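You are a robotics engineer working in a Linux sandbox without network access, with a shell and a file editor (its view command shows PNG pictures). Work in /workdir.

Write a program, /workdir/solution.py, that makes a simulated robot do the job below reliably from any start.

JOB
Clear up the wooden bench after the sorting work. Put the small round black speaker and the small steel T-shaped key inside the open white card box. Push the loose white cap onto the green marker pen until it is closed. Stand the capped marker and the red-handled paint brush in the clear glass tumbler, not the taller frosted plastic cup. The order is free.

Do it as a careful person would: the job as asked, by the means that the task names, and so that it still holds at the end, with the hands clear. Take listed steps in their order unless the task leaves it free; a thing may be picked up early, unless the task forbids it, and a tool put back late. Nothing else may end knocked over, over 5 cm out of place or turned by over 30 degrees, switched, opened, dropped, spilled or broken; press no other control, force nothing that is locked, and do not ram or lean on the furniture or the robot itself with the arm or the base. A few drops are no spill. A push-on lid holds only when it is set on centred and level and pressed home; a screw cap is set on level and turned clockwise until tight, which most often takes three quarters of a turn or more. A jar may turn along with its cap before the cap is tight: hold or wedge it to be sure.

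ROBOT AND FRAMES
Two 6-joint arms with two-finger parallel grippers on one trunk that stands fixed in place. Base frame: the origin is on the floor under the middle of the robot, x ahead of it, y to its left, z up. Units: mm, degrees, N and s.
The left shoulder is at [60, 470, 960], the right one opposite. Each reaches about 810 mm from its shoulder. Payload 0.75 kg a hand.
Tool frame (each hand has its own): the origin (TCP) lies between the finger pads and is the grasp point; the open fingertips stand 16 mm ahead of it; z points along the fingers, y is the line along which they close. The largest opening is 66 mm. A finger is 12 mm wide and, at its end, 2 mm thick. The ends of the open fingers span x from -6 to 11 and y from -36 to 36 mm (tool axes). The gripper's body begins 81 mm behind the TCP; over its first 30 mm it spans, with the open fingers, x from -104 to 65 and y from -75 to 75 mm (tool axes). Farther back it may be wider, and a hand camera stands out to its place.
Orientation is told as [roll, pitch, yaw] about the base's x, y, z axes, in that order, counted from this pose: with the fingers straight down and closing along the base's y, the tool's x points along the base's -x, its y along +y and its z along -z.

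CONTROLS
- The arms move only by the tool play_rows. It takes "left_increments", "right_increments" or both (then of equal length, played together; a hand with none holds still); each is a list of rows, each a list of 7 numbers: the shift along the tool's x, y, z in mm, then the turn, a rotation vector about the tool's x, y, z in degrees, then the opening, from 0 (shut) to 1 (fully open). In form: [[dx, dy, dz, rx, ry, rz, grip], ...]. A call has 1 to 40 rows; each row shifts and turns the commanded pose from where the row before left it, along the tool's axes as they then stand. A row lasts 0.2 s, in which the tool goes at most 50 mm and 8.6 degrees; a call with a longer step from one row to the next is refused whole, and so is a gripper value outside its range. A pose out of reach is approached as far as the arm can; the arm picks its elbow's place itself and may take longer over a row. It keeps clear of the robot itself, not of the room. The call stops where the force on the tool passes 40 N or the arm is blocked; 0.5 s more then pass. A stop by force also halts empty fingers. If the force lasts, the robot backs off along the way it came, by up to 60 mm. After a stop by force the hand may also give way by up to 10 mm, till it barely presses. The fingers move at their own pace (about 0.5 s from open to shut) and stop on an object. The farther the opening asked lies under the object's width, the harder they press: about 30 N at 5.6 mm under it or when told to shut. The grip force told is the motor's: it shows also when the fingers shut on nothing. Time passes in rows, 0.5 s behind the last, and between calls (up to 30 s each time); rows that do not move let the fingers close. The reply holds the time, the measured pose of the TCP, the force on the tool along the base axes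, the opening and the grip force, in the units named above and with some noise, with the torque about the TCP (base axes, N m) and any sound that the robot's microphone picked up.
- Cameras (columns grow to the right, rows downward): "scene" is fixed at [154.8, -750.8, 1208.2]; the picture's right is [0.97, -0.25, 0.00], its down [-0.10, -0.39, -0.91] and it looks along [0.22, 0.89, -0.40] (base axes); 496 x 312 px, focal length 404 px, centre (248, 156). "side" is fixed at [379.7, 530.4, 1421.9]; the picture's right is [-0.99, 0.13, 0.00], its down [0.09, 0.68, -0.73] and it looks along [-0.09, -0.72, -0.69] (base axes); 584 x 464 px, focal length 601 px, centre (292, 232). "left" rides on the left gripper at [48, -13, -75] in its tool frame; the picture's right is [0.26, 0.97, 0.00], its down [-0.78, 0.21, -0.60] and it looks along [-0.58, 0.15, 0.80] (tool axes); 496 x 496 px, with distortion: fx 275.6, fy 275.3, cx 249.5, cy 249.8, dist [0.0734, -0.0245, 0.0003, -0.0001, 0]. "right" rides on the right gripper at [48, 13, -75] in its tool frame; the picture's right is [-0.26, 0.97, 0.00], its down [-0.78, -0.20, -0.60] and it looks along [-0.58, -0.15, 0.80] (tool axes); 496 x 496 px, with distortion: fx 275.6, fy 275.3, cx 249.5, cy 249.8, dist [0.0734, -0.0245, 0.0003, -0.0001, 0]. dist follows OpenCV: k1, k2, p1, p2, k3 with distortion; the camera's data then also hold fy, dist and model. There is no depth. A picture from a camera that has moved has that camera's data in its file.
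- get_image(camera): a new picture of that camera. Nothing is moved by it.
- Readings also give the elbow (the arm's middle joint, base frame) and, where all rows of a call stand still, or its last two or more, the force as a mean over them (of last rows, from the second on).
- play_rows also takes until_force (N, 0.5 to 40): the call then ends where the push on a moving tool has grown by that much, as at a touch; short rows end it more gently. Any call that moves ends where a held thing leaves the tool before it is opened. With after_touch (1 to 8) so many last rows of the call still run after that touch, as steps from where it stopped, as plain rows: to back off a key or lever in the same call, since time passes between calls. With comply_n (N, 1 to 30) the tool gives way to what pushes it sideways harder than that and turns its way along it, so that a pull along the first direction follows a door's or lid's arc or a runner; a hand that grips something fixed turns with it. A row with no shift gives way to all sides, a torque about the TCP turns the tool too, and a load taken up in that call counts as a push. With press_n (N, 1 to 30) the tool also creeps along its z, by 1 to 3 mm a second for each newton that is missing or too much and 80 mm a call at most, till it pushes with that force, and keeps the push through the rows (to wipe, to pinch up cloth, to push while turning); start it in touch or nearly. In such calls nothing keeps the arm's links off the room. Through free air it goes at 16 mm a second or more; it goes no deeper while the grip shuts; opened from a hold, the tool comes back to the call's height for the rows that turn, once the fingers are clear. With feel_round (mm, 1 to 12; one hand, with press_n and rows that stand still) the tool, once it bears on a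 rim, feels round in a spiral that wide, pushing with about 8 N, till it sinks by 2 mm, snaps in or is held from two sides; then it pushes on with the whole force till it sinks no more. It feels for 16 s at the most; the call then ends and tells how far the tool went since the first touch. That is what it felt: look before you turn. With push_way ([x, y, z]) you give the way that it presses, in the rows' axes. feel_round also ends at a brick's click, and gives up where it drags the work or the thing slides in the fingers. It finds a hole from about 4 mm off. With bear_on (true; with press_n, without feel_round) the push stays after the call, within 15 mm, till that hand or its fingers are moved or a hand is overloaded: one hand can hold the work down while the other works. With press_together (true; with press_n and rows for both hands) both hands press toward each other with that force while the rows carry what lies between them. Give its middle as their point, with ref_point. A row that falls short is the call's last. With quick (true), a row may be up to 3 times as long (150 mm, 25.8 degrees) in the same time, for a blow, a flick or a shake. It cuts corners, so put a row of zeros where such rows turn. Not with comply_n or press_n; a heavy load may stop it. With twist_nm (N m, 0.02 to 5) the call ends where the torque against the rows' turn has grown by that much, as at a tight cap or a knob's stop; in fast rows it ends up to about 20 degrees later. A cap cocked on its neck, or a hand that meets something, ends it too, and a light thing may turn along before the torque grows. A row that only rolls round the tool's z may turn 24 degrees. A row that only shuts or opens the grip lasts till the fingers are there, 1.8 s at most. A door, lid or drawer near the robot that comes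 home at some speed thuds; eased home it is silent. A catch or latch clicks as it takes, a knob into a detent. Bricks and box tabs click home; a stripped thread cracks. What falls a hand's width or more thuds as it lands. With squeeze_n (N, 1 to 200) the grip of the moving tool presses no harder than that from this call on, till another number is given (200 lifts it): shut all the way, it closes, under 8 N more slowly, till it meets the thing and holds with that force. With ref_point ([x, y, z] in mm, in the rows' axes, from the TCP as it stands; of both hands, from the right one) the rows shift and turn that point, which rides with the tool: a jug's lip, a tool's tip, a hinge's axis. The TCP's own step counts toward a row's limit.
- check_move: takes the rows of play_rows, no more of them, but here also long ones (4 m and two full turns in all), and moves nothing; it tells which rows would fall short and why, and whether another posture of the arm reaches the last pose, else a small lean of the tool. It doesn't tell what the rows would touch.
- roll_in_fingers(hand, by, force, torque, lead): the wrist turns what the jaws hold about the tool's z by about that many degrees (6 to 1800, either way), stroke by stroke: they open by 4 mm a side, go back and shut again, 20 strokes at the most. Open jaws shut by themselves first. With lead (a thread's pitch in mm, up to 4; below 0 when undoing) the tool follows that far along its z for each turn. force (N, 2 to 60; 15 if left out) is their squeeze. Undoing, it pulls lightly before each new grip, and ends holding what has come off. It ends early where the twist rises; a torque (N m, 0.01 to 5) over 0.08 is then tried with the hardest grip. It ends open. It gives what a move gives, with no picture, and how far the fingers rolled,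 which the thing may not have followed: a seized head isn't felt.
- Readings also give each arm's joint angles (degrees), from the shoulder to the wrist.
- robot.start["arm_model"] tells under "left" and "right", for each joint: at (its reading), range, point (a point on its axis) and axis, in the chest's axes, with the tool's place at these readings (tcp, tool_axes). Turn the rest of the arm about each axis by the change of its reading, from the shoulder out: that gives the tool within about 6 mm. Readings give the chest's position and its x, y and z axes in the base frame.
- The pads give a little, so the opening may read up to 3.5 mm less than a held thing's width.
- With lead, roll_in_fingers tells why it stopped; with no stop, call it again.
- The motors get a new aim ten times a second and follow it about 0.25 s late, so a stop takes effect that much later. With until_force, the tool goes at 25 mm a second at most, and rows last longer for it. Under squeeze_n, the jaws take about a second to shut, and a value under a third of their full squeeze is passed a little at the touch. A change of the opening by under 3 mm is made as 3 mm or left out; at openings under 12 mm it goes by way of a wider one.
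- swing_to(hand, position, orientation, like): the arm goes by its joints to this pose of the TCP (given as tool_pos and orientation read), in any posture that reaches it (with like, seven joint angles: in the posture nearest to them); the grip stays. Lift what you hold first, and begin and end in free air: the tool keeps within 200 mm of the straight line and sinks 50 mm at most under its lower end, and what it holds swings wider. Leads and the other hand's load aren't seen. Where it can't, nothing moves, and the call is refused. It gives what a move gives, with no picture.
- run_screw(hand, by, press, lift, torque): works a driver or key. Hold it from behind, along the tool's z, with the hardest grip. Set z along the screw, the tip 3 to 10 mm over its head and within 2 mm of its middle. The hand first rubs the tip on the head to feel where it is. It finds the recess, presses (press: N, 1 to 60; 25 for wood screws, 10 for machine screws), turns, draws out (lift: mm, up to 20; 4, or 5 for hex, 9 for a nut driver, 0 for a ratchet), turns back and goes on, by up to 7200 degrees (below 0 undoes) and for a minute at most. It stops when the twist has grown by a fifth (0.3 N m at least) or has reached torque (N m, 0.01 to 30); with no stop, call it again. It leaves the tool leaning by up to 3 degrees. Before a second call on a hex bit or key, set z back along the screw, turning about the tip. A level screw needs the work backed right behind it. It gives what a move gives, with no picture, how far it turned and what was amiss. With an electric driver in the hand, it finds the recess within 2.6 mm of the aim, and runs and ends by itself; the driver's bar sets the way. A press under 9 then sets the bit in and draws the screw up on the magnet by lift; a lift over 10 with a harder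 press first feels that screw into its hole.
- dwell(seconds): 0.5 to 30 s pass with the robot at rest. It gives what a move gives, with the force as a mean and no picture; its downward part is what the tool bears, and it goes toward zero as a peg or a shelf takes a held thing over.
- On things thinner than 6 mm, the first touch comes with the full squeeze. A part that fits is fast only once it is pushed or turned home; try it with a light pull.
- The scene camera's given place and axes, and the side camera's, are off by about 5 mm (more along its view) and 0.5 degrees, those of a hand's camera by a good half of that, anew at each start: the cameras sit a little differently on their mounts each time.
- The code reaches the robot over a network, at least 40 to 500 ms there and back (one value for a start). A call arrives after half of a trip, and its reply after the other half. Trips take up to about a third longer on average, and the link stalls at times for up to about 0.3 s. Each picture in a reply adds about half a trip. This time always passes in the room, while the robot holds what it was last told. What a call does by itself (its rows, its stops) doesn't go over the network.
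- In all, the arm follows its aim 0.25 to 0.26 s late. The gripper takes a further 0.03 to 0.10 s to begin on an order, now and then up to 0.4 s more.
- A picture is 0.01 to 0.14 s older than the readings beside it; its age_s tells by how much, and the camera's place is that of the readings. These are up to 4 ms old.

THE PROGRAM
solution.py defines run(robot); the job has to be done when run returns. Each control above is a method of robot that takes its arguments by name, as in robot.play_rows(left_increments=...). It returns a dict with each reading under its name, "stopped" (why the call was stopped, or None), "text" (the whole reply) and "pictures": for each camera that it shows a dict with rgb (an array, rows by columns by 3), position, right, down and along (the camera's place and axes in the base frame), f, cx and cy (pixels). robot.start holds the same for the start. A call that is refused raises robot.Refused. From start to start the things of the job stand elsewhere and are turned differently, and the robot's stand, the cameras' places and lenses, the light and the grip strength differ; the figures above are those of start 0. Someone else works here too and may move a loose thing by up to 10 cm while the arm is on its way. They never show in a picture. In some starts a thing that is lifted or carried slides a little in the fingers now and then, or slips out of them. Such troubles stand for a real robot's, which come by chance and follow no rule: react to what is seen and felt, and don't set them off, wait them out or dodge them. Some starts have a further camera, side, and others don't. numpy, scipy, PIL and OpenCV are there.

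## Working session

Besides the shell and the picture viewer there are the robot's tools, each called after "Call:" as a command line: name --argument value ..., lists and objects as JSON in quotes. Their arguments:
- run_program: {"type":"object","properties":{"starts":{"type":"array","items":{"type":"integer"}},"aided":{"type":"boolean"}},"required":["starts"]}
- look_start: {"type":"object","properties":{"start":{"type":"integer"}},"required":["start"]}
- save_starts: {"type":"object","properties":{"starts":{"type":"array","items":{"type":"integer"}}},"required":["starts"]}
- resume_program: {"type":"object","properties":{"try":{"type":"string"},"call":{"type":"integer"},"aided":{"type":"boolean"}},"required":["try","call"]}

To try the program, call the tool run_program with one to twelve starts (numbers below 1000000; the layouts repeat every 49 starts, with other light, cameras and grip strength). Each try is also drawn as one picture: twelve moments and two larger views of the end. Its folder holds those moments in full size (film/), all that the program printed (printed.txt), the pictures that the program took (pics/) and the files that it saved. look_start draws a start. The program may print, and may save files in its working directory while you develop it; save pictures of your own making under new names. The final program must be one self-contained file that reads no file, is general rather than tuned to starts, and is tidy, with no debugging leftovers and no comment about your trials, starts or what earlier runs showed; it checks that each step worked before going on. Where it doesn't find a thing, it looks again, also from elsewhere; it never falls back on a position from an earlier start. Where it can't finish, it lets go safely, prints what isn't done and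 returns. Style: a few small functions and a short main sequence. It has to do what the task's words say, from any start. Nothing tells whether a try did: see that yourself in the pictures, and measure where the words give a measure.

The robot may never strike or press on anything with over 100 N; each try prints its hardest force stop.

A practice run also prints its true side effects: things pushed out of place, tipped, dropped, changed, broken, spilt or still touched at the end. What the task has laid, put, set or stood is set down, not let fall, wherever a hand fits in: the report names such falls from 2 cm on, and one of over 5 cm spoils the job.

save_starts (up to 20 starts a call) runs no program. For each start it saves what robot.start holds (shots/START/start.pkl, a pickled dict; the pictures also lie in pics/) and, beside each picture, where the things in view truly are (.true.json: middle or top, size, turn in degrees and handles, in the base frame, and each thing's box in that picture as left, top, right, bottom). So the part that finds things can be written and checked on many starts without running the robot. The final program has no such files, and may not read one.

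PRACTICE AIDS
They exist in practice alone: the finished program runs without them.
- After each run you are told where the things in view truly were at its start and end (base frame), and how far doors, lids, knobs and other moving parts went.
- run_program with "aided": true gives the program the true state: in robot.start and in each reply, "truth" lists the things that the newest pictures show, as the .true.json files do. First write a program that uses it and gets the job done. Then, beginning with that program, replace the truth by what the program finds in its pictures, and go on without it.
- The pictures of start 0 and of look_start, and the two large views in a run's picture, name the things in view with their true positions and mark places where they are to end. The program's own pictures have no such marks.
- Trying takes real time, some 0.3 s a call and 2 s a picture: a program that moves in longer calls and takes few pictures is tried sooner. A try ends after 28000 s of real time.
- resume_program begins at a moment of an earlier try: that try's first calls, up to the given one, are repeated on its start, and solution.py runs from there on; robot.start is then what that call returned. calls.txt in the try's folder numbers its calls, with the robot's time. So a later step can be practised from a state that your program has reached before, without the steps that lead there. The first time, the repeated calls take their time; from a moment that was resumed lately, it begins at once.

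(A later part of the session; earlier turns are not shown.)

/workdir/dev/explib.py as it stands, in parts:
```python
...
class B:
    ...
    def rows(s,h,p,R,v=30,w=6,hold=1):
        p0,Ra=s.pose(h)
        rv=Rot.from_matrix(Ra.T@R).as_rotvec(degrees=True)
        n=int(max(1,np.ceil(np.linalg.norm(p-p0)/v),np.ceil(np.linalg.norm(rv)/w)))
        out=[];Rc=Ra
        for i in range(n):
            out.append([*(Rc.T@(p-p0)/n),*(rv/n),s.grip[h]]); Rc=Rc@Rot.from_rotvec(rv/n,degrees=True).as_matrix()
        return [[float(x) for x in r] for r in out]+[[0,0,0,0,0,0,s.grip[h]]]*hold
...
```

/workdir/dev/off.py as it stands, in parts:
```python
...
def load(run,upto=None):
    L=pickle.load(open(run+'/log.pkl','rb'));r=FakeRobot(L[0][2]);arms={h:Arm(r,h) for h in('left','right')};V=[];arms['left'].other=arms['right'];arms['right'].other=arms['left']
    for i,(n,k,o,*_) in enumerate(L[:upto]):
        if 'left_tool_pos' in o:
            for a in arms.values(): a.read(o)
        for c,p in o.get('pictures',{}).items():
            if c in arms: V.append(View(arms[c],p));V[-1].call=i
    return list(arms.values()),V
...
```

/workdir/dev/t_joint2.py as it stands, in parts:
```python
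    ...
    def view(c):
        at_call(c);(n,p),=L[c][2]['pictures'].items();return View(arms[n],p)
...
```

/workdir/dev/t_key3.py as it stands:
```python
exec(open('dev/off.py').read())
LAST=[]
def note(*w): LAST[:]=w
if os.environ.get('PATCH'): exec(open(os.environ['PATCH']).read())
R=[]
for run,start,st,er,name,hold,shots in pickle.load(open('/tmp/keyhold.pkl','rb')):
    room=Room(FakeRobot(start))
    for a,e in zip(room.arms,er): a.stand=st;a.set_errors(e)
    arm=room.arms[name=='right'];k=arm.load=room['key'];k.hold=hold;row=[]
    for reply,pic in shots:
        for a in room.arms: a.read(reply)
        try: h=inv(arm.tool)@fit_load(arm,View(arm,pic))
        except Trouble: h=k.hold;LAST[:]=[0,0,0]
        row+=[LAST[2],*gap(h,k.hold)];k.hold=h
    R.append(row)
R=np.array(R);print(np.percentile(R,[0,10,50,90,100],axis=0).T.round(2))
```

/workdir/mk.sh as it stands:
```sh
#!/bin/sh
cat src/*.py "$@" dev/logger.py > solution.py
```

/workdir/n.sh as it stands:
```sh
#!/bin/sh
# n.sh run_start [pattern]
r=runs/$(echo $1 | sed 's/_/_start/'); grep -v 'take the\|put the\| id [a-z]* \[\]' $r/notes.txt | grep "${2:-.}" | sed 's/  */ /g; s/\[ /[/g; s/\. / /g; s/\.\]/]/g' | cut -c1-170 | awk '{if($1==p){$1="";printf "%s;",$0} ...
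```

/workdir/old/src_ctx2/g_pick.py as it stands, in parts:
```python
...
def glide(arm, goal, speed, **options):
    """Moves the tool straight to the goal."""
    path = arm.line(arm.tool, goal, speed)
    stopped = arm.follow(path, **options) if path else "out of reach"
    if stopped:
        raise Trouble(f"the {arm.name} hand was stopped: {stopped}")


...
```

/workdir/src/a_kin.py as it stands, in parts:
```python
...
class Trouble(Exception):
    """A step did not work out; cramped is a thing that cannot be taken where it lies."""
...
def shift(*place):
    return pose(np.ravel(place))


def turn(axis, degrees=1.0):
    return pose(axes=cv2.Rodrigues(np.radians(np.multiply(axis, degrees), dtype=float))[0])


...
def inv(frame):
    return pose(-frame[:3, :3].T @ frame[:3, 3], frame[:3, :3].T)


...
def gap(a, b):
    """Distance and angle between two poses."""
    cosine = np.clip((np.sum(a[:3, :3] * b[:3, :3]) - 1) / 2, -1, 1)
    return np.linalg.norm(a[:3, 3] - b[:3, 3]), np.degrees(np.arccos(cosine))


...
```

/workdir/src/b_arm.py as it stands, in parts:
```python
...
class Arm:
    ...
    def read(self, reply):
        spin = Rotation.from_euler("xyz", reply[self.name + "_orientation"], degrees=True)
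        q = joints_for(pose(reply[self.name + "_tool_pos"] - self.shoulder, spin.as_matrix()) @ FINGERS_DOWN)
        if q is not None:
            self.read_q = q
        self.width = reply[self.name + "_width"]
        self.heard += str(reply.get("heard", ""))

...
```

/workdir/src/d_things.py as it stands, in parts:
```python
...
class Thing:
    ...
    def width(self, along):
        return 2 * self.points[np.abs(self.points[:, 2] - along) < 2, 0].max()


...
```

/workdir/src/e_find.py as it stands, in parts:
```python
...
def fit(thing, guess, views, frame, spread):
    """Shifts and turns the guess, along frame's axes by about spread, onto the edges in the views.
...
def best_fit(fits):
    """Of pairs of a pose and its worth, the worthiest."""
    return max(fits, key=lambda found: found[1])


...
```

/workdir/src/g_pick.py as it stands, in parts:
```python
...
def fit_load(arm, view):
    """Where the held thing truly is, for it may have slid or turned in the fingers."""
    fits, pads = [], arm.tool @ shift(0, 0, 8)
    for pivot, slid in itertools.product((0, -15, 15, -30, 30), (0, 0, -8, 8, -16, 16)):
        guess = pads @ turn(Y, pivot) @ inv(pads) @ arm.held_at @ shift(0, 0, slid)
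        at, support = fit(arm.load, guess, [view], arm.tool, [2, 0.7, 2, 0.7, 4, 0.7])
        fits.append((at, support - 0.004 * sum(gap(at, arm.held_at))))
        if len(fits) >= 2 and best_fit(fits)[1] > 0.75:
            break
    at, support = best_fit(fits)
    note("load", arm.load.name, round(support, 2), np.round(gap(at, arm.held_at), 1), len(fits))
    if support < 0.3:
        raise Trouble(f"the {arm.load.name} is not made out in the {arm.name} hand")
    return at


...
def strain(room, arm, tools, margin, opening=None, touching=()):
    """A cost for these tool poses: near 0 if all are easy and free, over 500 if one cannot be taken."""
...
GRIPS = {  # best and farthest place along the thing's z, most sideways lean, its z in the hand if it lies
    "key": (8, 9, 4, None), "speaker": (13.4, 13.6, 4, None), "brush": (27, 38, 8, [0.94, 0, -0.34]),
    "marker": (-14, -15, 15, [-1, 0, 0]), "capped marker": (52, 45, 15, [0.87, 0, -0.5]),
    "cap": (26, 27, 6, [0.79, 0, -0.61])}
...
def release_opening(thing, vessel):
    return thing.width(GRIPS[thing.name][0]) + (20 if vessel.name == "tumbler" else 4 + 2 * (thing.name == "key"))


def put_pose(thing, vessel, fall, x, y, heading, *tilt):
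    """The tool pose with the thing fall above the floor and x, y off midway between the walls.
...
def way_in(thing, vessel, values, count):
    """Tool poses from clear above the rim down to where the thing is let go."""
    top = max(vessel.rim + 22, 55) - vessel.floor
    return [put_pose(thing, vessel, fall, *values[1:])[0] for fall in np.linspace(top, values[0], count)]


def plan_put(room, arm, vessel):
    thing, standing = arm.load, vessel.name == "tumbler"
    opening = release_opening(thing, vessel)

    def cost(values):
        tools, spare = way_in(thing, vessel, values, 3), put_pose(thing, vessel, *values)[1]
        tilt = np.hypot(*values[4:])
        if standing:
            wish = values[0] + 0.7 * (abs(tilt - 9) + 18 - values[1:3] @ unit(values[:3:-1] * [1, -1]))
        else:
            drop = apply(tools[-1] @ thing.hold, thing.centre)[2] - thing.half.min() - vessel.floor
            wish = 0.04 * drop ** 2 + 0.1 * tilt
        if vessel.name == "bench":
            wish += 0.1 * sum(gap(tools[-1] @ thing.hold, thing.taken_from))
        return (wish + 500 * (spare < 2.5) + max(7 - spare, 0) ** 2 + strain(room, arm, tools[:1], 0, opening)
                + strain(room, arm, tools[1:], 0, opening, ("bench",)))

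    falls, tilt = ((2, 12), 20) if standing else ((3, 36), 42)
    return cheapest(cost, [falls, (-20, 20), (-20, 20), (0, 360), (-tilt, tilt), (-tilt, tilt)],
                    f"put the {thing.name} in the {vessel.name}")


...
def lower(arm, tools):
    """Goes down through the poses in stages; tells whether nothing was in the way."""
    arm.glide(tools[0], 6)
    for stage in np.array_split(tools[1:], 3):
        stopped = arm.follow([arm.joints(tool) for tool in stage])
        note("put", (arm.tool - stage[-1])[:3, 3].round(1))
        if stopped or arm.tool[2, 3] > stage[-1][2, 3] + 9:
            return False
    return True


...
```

```bash
cd /workdir; cat src/e_find*; cat dev/t_key2.py; ls /tmp/keyhold.pkl; cat dev/logger.py
```

```text
# ---------------------------------------------------------------- fitting a shape to pictures

def edge_strength(ink, tones):
    """How much the rows of tones, from inside to outside, look like this ink's edge at each place."""
    inner, outer = np.roll(tones, 3, 1), np.roll(tones, -3, 1)
    if ink.endswith("line"):
        ridge = (tones - (np.roll(inner, 2, 1) + np.roll(outer, -2, 1)) / 2)[..., 0]
        strength = ridge * (2.5 if ink == "light line" else -2.5)
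    elif ink == "pale":
        strength = np.linalg.norm((inner - outer) * [1, 2.5, 2.5], axis=-1) - 0.08
    else:
        strength = (inner - outer) @ {"dark": -X, "hole": -X, "steel": [-1.5, -2, 2], "red": Y, "green": -Y}[ink]
    return np.maximum(strength / (np.abs(strength) + 0.25), -0.1)


def outline(thing, at, view):
    """For each part: its ink, points on its visible outline and their normals in the picture."""
    hulls = []
    for part in thing.parts:
        if part.ink:
            corners = apply(at, part.corners)
            pixels = view.project(corners)
            order = cv2.convexHull(pixels.astype(np.float32), returnPoints=False)[:, 0]
            sides = np.roll(pixels[order], -1, 0) - pixels[order]
            depth = np.linalg.norm(corners.mean(0) - view.eye)
            hulls.append((part.ink, corners[order], pixels[order], sides, depth))
    for ink, corners, pixels, sides, depth in hulls:
        run = np.r_[0, np.cumsum(np.linalg.norm(sides, axis=1))]
        steps = np.interp(np.arange(1, run[-1], max(3, run[-1] / 70)), run, np.arange(len(run)))
        side, share = steps.astype(int), steps[:, None] % 1
        points = corners[side] * (1 - share) + np.roll(corners, -1, 0)[side] * share
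        normals = unit(sides[side, ::-1] * [1, -1])
        outside = view.project(points) + 0.7 * normals
        shown = np.ones(len(points), bool)
        for its_ink, _, its_pixels, its_sides, its_depth in hulls:
            if its_pixels is not pixels and "line" not in ink + its_ink and (its_ink == ink or its_depth < depth):
                shown &= ((outside[:, None] - its_pixels) * its_sides[:, ::-1] * [1, -1]).sum(-1).max(1) > 0
        if shown.any():
            yield ink, points[shown], normals[shown]


def edge_evidence(thing, at, views, frame, reach):
    """For each outline point: the edge's strength along its normal, and its run with a change of pose."""
    rows, runs, inks, total = [], [], [], 1
    offsets = np.arange(-reach - 3, reach + 3.1, 0.5)
    for view in views:
        for ink, points, normals in outline(thing, at, view):
            pixels = view.project(points)
            tones = view.sample(pixels[:, None] + offsets[:, None] * normals[:, None])[0]
            seen = view.shows(points)
            slope = np.stack([((view.project(points + 0.1 * way) - pixels) * normals).sum(1) * 10
                              for way in frame[:3, :3].T], 1)
            rows.append(edge_strength(ink, tones)[seen, 6:-6])
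            runs.append(np.c_[slope, np.radians(np.cross(apply(inv(frame), points), slope))][seen])
            inks += [ink] * seen.sum()
            total += len(seen)
    return rows, runs, np.array(inks), len(inks) / total


def fit(thing, guess, views, frame, spread):
    """Shifts and turns the guess, along frame's axes by about spread, onto the edges in the views.

    Gives the pose, and the share of its outline that lies on an edge, for the worst shown ink.
    """
    for scale in (1, 0.3, 0.1):
        reach = int(np.clip(30 * scale, 3, 30))
        rows, runs, inks, seen = edge_evidence(thing, guess, views, frame, reach)
        if len(inks) < 12 or seen < 0.15:
            return guess, 0.0
        rows, runs, best = np.vstack(rows), np.vstack(runs), np.zeros(6)
        for step in np.outer([1, 0.5, 0.25, 0.1], spread) * scale:
            blur = np.sqrt(np.mean((runs * step) ** 2) * 6) / 2
            smooth = ndimage.gaussian_filter1d(rows, blur + 0.01, axis=1, mode="constant")
            trials = np.vstack([best, best + step * RANDOM.normal(size=(400, 6))])
            places = np.clip(np.rint(2 * (trials @ runs.T + reach)), 0, 4 * reach).astype(int)
            found = smooth[np.arange(len(rows)), places]
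            choice = np.argmax(found.mean(1) - 0.003 * ((trials / np.add(spread, 1e-6)) ** 2).sum(1))
            best = trials[choice]
        guess = frame @ shift(best[:3]) @ turn(best[3:]) @ inv(frame) @ guess
    peaks = (rows > 0.22) & (rows >= 0.92 * ndimage.maximum_filter1d(rows, 7, axis=1))
    slack = max(1, round(np.median(np.linalg.norm(runs[:, :3], axis=1))))
    support = ndimage.maximum_filter1d(peaks, 2 * slack + 1, axis=1)[np.arange(len(rows)), places[choice]]
    return guess, min(support[inks == ink].mean() for ink in set(inks) if np.mean(inks == ink) > 0.12)


def best_fit(fits):
    """Of pairs of a pose and its worth, the worthiest."""
    return max(fits, key=lambda found: found[1])


def fit_on_bench(thing, guess, views, spread, tipping=0):
    middle = apply(guess, thing.centre)
    return fit(thing, guess, views, shift(middle), [spread, spread, tipping, tipping, tipping, 1.5 * spread])


# ---------------------------------------------------------------- searching the bench

CELL = 2
GRID = np.stack(np.meshgrid(np.arange(-80.0, 440, CELL), np.arange(-500.0, 500, CELL), [0.0],
                            indexing="ij"), -1)[:, :, 0]


class Chart:
    """What some views show of the bench, as seen from straight above."""

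    def __init__(self, views, wall):
        self.views, self.wall, self.levels = views, wall, {}

    def tones(self, height):
        """The views' median tones, less the wood's, in a level plane; nan where none sees it."""
        if height not in self.levels:
            layers = [np.full(GRID.shape, np.nan, np.float32)]
            for view in self.views:
                tones, free = view.sample(view.project(GRID + height * Z))
                free &= np.linalg.norm(GRID - view.eye, axis=-1) < 2 * view.eye[2]
                wood = free & (GRID[..., 0] > 0) & (GRID[..., 0] < self.wall)
                if wood.sum() > 500:
                    layers.append(np.where(free[..., None], tones - np.median(tones[wood], 0), np.nan))
            middle = np.isfinite(layers).sum(0, keepdims=True) // 2
            self.levels[height] = np.take_along_axis(np.sort(layers, 0), middle, 0)[0]
        return self.levels[height]

    def ink(self, ink, height):
        """How much, from 0 to 1, each cell shows this ink on something of that height."""
        if ink.endswith("line") or ink == "steel":
            light = np.nan_to_num(self.tones(height if height > 20 else 5)[..., 0])
            thin = cv2.MORPH_TOPHAT if ink == "light line" else cv2.MORPH_BLACKHAT
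            return np.clip(4 * cv2.morphologyEx(light, thin, np.ones((5, 5))), 0, 1)
        amounts = []
        for level in (5, min(height, 58) if height > 20 else 5):
            light, red, blue = np.moveaxis(np.nan_to_num(self.tones(level)), -1, 0)
            amounts.append({"dark": (-light - 0.1) / 0.55, "red": red / 0.7, "green": -red / 0.7,
                            "pale": np.minimum((blue - red) / 0.18, 1.5 + 2 * light)}[ink])
        return np.clip(np.minimum(*amounts), 0, 1)

    def wood(self):
        light, red, blue = np.moveaxis(self.tones(5), -1, 0)
        return (red > -0.09) & (red < 0.25) & (blue > -0.09) & (blue < 0.1) & (light > -0.9)

    def edges(self):
        """The turn of the wood's strip, and the places of its front and back edge."""
        cells = GRID[self.wood() & (np.abs(GRID[..., 1]) < 350)]
        found = []
        for angle in np.arange(-12, 12, 0.25):
            counts, places = np.histogram(cells @ turn(Z, angle)[:3, 0], np.arange(-121, 480, CELL))
            rise = np.convolve(counts, [1] * 5 + [-1] * 5, "same")
            front = np.argmax(rise * (places[:-1] < 30))
            back = np.argmin(rise * (places[:-1] > self.wall - 40))
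            found.append((rise[front] - rise[back], angle, places[front], places[back]))
        return max(found)[1:]

    def candidates(self, thing, rest, count=6):
        """The poses in this rest at which the chart looks most like the thing."""
        height = round(apply(rest, thing.points)[:, 2].max())
        maps = {part.ink: self.ink(part.ink, height) for part in thing.parts if part.ink not in (None, "hole")}
        spins = [turn(Z, angle) @ rest for angle in range(0, max(thing.turns, 1), 10)]
        scores = np.array([[cv2.filter2D(shown, -1, stencil(thing, at, ink)) for ink, shown in maps.items()]
                           for at in spins])
        scores = (scores.mean(1) + scores.min(1)) / 2
        on_bench = (GRID[..., 0] > -8) & (GRID[..., 0] < self.wall - 5) & (np.abs(GRID[..., 1]) < 440)
        best = np.where(on_bench, scores.max(0), 0)
        for _ in range(count):
            cell = np.unravel_index(best.argmax(), best.shape)
            if best[cell] > 0.1:
                yield shift(GRID[cell]) @ spins[scores[:, cell[0], cell[1]].argmax()], best[cell]
            best[np.linalg.norm(GRID - GRID[cell], axis=-1) < 25] = 0


def stencil(thing, at, ink):
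    """A filter that answers with 1 to the top view of this ink's parts and to nothing around them."""
    half = int(np.abs(apply(at, thing.points)[:, :2]).max() / CELL) + 5
    inside = np.zeros((2 * half + 1,) * 2, np.uint8)
    for part in thing.parts:
        if part.ink == ink:
            hull = cv2.convexHull((16 * (apply(at, part.corners)[:, 1::-1] / CELL + half)).astype(np.int32))
            if ink.endswith("line"):
                cv2.polylines(inside, [hull], True, 255, 1, cv2.LINE_AA, 4)
            else:
                cv2.fillConvexPoly(inside, hull, 255, cv2.LINE_8, 4)
    around = cv2.dilate(inside, np.ones((9, 9))) - cv2.dilate(inside, np.ones((3, 3)))
    return inside / inside.sum() - 1.5 * around / around.sum()


def best_views(views, thing, at):
    """The few views that show this pose fully and from nearest."""
    points = apply(at, thing.samples)
    worth = [view.shows(points).mean() ** 3 / np.linalg.norm(view.eye - points[0])
             for view in views]
    return [views[k] for k in np.argsort(worth)[-5:]]


exec(open('dev/off.py').read())
def note(*w): LAST[:]=w
LAST=[]
data=[]
for run in sorted(glob.glob('runs/02[678]_start*')+glob.glob('runs/033_*')):
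    N=[l.split() for l in open(run+'/notes.txt')]
    if any('TROUBLE' in l and 'key' in l and 'slipped' not in l for l in N): continue
    w=[int(l[0]) for l in N if l[1]=='width'][0];c=[int(l[0]) for l in N if l[1:3]==['load','key']][:2]
    if len(c)<2: continue
    L=pickle.load(open(run+'/log.pkl','rb'));room=Room(FakeRobot(L[0][2]));st,er,room.wall=pickle.load(open(run+'/cal.pkl','rb'))
    for a,e in zip(room.arms,er): a.stand=st;a.set_errors(e)
    name=list(L[c[0]][2]['pictures'])[0];arm=room.arms[name=='right'];arm.read(L[w][2]);at=pickle.load(open(run+'/things.pkl','rb'))['key'][0]
    hold=inv(arm.tool)@at;hold=shift(0,-apply(hold,8*Z)[1],0)@hold
    data.append((run,L[0][2]|{'pictures':{}},st,er,name,hold,[(L[i-1][2]|{'pictures':{}},L[i][2]['pictures'][name]) for i in c]))
pickle.dump(data,open('/tmp/keyhold.pkl','wb'));print(len(data))
/tmp/keyhold.pkl
import pickle as _pk
class _Log:
    def __init__(s,r): s._r=r;s.start=r.start;s.Refused=r.Refused;s.L=[('start',{},r.start)]
    def __getattr__(s,n):
        f=getattr(s._r,n)
        def g(**k):
            o=f(**k);s.L.append((n,k,o));return o
        return g
_notes=[];_log=[]
def note(*w):
    _notes.append('%d '%(len(_log[0].L)-1)+' '.join(map(str,w)).replace('np.float64',''))
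def save_state(room):
    _pk.dump({t.name:(t.pose,t.hold) for t in room.things},open('things.pkl','wb'))
    _pk.dump((room.arms[0].stand,[a.errors for a in room.arms],room.wall),open('cal.pkl','wb'))
_run=run
def run(robot):
    np.set_printoptions(linewidth=200,suppress=True,precision=2)
    r=_Log(robot);_log[:]=[r];_notes.clear()
    try: _run(r)
    finally:
        for n,k,o in r.L:
            for c in [c for c in o.get('pictures',{}) if n!='get_image']: o['pictures'][c]['rgb']=o['pictures'][c]['rgb'] if n=='start' else None
        _pk.dump(r.L,open('log.pkl','wb'));open('notes.txt','w').write('\n'.join(_notes)+'\n')
```

```bash
cd /workdir; export OMP_NUM_THREADS=1; cat > /tmp/p1.py <<'E'
def fit_load(arm, view):
    fits, pads = [], arm.tool @ shift(0, 0, 8)
    for pivot, slid in itertools.product((0, -15, 15, -30, 30), (0, 0, -8, 8, -16, 16)):
        guess = pads @ turn(Y, pivot) @ inv(pads) @ arm.held_at @ shift(0, 0, slid)
        at, support = fit(arm.load, guess, [view], arm.tool, [2, 0.7, 2, 0.7, 4, 0.7])
        fits.append(((at, support), support - 0.03 * (1 - support) * sum(gap(at, arm.held_at))))
        if len(fits) >= 2 and best_fit(fits)[1] > 0.75:
            break
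    at, support = best_fit(fits)[0]
    note("load", arm.load.name, round(support, 2), np.round(gap(at, arm.held_at), 1), len(fits))
    if support < 0.3:
        raise Trouble(f"the {arm.load.name} is not made out in the {arm.name} hand")
    return at
E
cat /tmp/p1.py > /tmp/p2.py; cat >> /tmp/p2.py <<'E'
_es=edge_strength
def edge_strength(ink,tones): return _es('pale' if ink=='steel' else ink,tones)
E
(time python3 dev/t_key3.py > /tmp/o0) 2>&1 | grep real & (PATCH=/tmp/p1.py python3 dev/t_key3.py > /tmp/o1); wait; PATCH=/tmp/p2.py python3 dev/t_key3.py > /tmp/o2; cat /tmp/o0 /tmp/o1 /tmp/o2
```

```text
real	0m38.743s
[[ 0.59  0.64  0.74  0.88  0.95]
 [ 0.39  0.87  2.13  6.   11.49]
 [ 0.39  1.    2.23  5.74 30.93]
 [ 0.43  0.58  0.74  0.88  0.91]
 [ 0.61  0.72  2.65  4.96  8.39]
 [ 0.29  0.59  2.18  9.67 16.2 ]]
[[ 0.62  0.66  0.8   0.91  0.95]
 [ 0.8   0.9   2.37  4.67 11.76]
 [ 0.55  0.91  3.13  5.74 30.93]
 [ 0.36  0.59  0.76  0.89  0.91]
 [ 0.46  1.02  2.39  3.39  6.65]
 [ 0.45  0.63  2.04  8.23 11.27]]
[[ 0.81  0.89  0.96  1.    1.  ]
 [ 0.45  0.77  2.25  4.38 14.06]
 [ 0.83  0.96  2.96  7.02 24.77]
 [ 0.7   0.76  0.9   0.99  0.99]
 [ 0.14  1.    2.76  4.22  6.04]
 [ 0.38  0.72  1.9   5.69  8.  ]]
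```

```bash
cd /workdir; export OMP_NUM_THREADS=1; python3 - <<'E'
import re
def sub(f,a,b):
    s=open(f).read(); assert s.count(a)==1,(f,a); open(f,'w').write(s.replace(a,b))
g='src/g_pick.py'
sub(g,'''        fits.append((at, support - 0.004 * sum(gap(at, arm.held_at))))
        if len(fits) >= 2 and best_fit(fits)[1] > 0.75:
            break
    at, support = best_fit(fits)
''','''        fits.append(((at, support), support - (0.03 - 0.028 * support) * sum(gap(at, arm.held_at))))
        if len(fits) >= 2 and best_fit(fits)[1] > 0.75:
            break
    at, support = best_fit(fits)[0]
''')
sub(g,'''    opening = release_opening(thing, vessel)

    def cost(values):
        tools, spare = way_in(thing, vessel, values, 3), put_pose(thing, vessel, *values)[1]
''','''    shut, opened = thing.width(GRIPS[thing.name][0]), release_opening(thing, vessel)

    def cost(values):
        tools, spare = way_in(thing, vessel, values, 4), put_pose(thing, vessel, *values)[1]
''')
sub(g,'''        return (wish + 500 * (spare < 2.5) + max(7 - spare, 0) ** 2 + strain(room, arm, tools[:1], 0, opening)
                + strain(room, arm, tools[1:], 0, opening, ("bench",)))
''','''        way = [strain(room, arm, some, 0, opening, ("bench",))
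               for some, opening in ((tools[1:], shut), (tools[-1:], opened))]
        return (wish + 500 * (spare < 2.5) + max(7 - spare, 0) ** 2 + max(way)
                + strain(room, arm, tools[:1], 0, opened))
''')
sub(g,'''    arm.glide(tools[0], 6)
    for stage in np.array_split(tools[1:], 3):''','''    arm.glide(tools[0], 6)
    arm.glide(tools[2], 6)
    for stage in np.array_split(tools[3:], 3):''')
sub('src/e_find.py','''            rows.append(edge_strength(ink, tones)[seen, 6:-6])
''','''            gleaming = ink == "steel" and view.arm.load is thing
            rows.append(edge_strength("pale" if gleaming else ink, tones)[seen, 6:-6])
''')
E
python3 dev/t_key3.py; ls dev; sed -n 1,40p dev/t_plan.py
```

```text
[[ 0.7   0.9   0.96  0.99  1.  ]
 [ 0.3   0.81  2.36  5.   10.87]
 [ 0.61  0.98  2.43  4.75  9.73]
 [ 0.64  0.76  0.92  0.99  1.  ]
 [ 0.38  1.12  2.98  4.24  6.44]
 [ 0.33  0.6   1.6   4.9   6.94]]
an1.py
an2.py
an3.py
an4.py
an5.py
an6.py
an7.py
ba.py
creep.py
dims.py
err1.py
exp2.py
exp3.py
exp4.py
exp5.py
exp6.py
exp7.py
exp8.py
explib.py
fit.py
fit2.py
fl.py
force_push.py
inj_cfg.py
inject.py
joint.py
kin.py
logger.py
meas.py
meas2.py
meas3.py
meas4.py
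multi.py
off.py
only_brush.py
only_cap.py
only_spk.py
pics.py
probe.py
res.py
sfm.py
slips.py
t_box.py
t_brush.py
t_cal.py
t_dry.py
t_elbow.py
t_find.py
t_hold.py
t_in.py
t_joint.py
t_joint2.py
t_key.py
t_key2.py
t_key3.py
t_map.py
t_mc.py
t_path.py
t_path2.py
t_plan.py
t_push.py
t_push2.py
t_spk.py
tab.py
unused.py
exec(open('dev/off.py').read())
from tab import truth
NAMES=dict(marker='green marker',cap='marker cap',tumbler='glass tumbler',cup='frosted plastic cup',brush='narrow red paint brush',speaker='small black speaker',key='small steel t key',box='white card insert')
def fake(s):
    T=truth(s);room=Room(FakeRobot(pickle.load(open(f'shots/{s}/start.pkl','rb'))));m=T['green marker']
    F=shift(m['centre'][0],m['centre'][1],734)@turn(Z,m['yaw'])@shift(-7,0,0);F=F@shift(0,(inv(F))[1,3],0);room.wall=306
    for a in room.arms: a.stand=inv(F);a.set_errors(a.errors);a.read_q=a.solve(a.stand@shift(290,np.sign(a.shoulder[1])*380,1060)@FINGERS_DOWN)
    for th in room.things:
        t=T.get(NAMES.get(th.name))
        if t: th.pose=inv(F)@shift(*t['centre'][:2],734)@turn(Z,t['yaw']+dict(marker=180,brush=BY,key=90).get(th.name,0))@th.rests[0]
    return room
BY=90
out=[]
def note(*w): out.append(' '.join(map(str,w[1:])))
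if __name__=='__main__':
  for s in map(int,sys.argv[1:]):
    room=fake(s);t0=time.time();o='%d'%s
    for n,v in (('key','box'),('speaker','box'),('capped marker','tumbler'),('brush','tumbler')):
        if n[0] not in os.environ.get('W','kscb') or (n[0]!='c' and room[n].pose is None) or room[v].pose is None: continue
        th,ve=room[n],room[v];out.clear()
        try:
            if n[0]=='c':
                ca,ma=by_reach(room,ve);cap=room['cap']
                for a,t in ((ca,cap),(ma,room['marker'])):
                    val=plan_grip(room,a,t)[0];t.hold=inv(grip_pose(t,*val))@t.pose;t.pose=None;a.load=t
                rel=shift(NECK_END-SEAT_DEPTH*Z)@inv(cap.hold)
                plan_meeting(room,ma,ca,rel,cap.hold@shift(0,0,55)@inv(cap.hold))
                th.hold=inv(rel);ma.load=None;ca.load=th;arm=ca
                val,c=plan_put(room,ca,ve);g=''
            else:
                arm,val=plan_errand(room,th,ve);g='%d/%d/%d'%(val[0],val[1]>180,val[2]) if n[0]=='b' else ''
                arm.load=th;th.hold=inv(grip_pose(th,*val))@th.pose;val,c=plan_put(room,arm,ve)
            tool,sp=put_pose(th,ve,*val);at=tool@th.hold
            o+=' | %s %s %s c%d d%d m%.0f'%(n[0],arm.name[0],g,c,apply(at,th.centre)[2]-th.half.min()-2 if v=='box' else val[0],sp)
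            th.last_pose=at;th.pose=settled(th,ve,1);arm.load=None
            if n[0]=='c':
                a=RANDOM.uniform(0,360);t=RANDOM.uniform(15,33);at=turn(Z,a)@turn(Y,t)
                th.pose=ve.pose@turn(Z,a)@shift(28-77*np.tan(np.radians(t)),0,18)@turn(Y,t)@shift(0,0,53.5)
        except Trouble as e:
            o+=' | %s FAIL %s'%(n,e)
```

```bash
cd /workdir; export OMP_NUM_THREADS=1; sed -i 's/((tools\[1:\], shut), (tools\[-1:\], opened))/((tools[1:], shut), (tools[2:], opened))/' src/g_pick.py; (W=cb timeout 560 python3 dev/t_plan.py $(seq 0 2 30) > /tmp/pa 2>&1 &  W=cb timeout 560 python3 dev/t_plan.py $(seq 1 2 31) > /tmp/pb 2>&1; wait); cat /tmp/pa /tmp/pb
```

```text
0 | c l  c4 d2 m7 | b r 35/1/-20 c9 d2 m6 42
2 | c l  c5 d2 m7 | b l 27/1/-19 c6 d2 m6 29
4 | c l  c4 d2 m7 | b l 27/1/-17 c7 d2 m6 30
6 | c l  c4 d2 m7 | b l 27/1/-12 c10 d2 m7 43
8 | c l  c4 d2 m7 | b l 28/1/-19 c11 d3 m7 30
10 | c l  c5 d2 m7 | b l 31/1/-20 c6 d2 m6 31
12 | c l  c9 d2 m7 | b l 33/1/-19 c9 d3 m6 30
14 | c l  c4 d2 m7 | b l 27/1/-18 c5 d2 m7 31
16 | c l  c4 d2 m8 | b l 28/1/-19 c7 d2 m7 32
18 | capped marker FAIL no way to take the marker | b r 27/1/12 c22 d4 m7 26
20 | c l  c5 d2 m8 | b l 27/1/-19 c7 d2 m6 28
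22 | c l  c4 d2 m7 | b l 27/1/-19 c3 d2 m8 32
24 | c l  c5 d2 m8 | b l 27/1/-19 c2 d2 m7 32
26 | c l  c5 d2 m7 | b l 36/1/-22 c3 d2 m6 31
28 | c l  c4 d2 m7 | b l 27/1/-20 c7 d2 m5 29
30 | c l  c5 d2 m7 | b l 27/1/-19 c2 d2 m6 31
1 | c l  c4 d2 m8 | b l 27/1/-19 c5 d2 m6 29
3 | c l  c5 d2 m7 | b l 27/1/-8 c9 d2 m7 31
5 | c l  c5 d2 m7 | b l 27/1/-19 c3 d3 m7 29
7 | c l  c4 d2 m7 | b l 27/1/-19 c7 d2 m7 31
9 | c l  c4 d2 m8 | b r 27/1/-23 c5 d2 m6 43
11 | c l  c4 d2 m7 | b l 29/1/-20 c6 d2 m6 31
13 | c l  c4 d2 m8 | b l 30/1/-21 c6 d2 m6 30
15 | c l  c4 d2 m7 | b l 27/1/-19 c8 d2 m7 31
17 | c l  c4 d2 m7 | b l 27/1/-19 c6 d2 m6 31
19 | c l  c4 d2 m7 | b l 27/1/-19 c7 d2 m7 30
21 | c l  c9 d2 m7 | b l 27/1/-19 c6 d2 m6 29
23 | c l  c5 d2 m7 | b l 27/1/6 c16 d3 m7 81
25 | c l  c5 d2 m8 | b l 27/1/-19 c8 d3 m8 30
27 | c l  c4 d2 m7 | b l 27/1/-19 c5 d2 m7 27
29 | c l  c4 d2 m7 | b l 27/1/-19 c8 d2 m7 31
31 | c l  c4 d2 m7 | b l 28/1/-19 c7 d2 m7 29
```

```bash
cd /workdir; export OMP_NUM_THREADS=1; ./mk.sh; python3 dev/unused.py; awk 'length>118' src/*.py | head; ./n.sh 033_165 TROUBLE
```

```text
once ['__getattr__', '__getitem__']
undefined set()
run {'k'}
[(23, 'identify'), (24, 'fit'), (24, 'outline'), (25, 'put_cap_on'), (27, 'route'), (28, 'adjust')]
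            note("inside", thing.name, round(support, 2), thing.foot(inv(vessel.pose) @ at).round(), round(np.degrees(np.arccos(abs(at[2, 2])))))
 |45 TROUBLE the right arm was stopped on its way: None; |216 TROUBLE the brush did not go into the tumbler; |221 TROUBLE the brush did not go into the tumbler; |228 TROUBLE the brush did not go into the tumbler; |257 TROUBLE the fingers missed the brush; |270 TROUBLE the brush was not where it had been seen;
```

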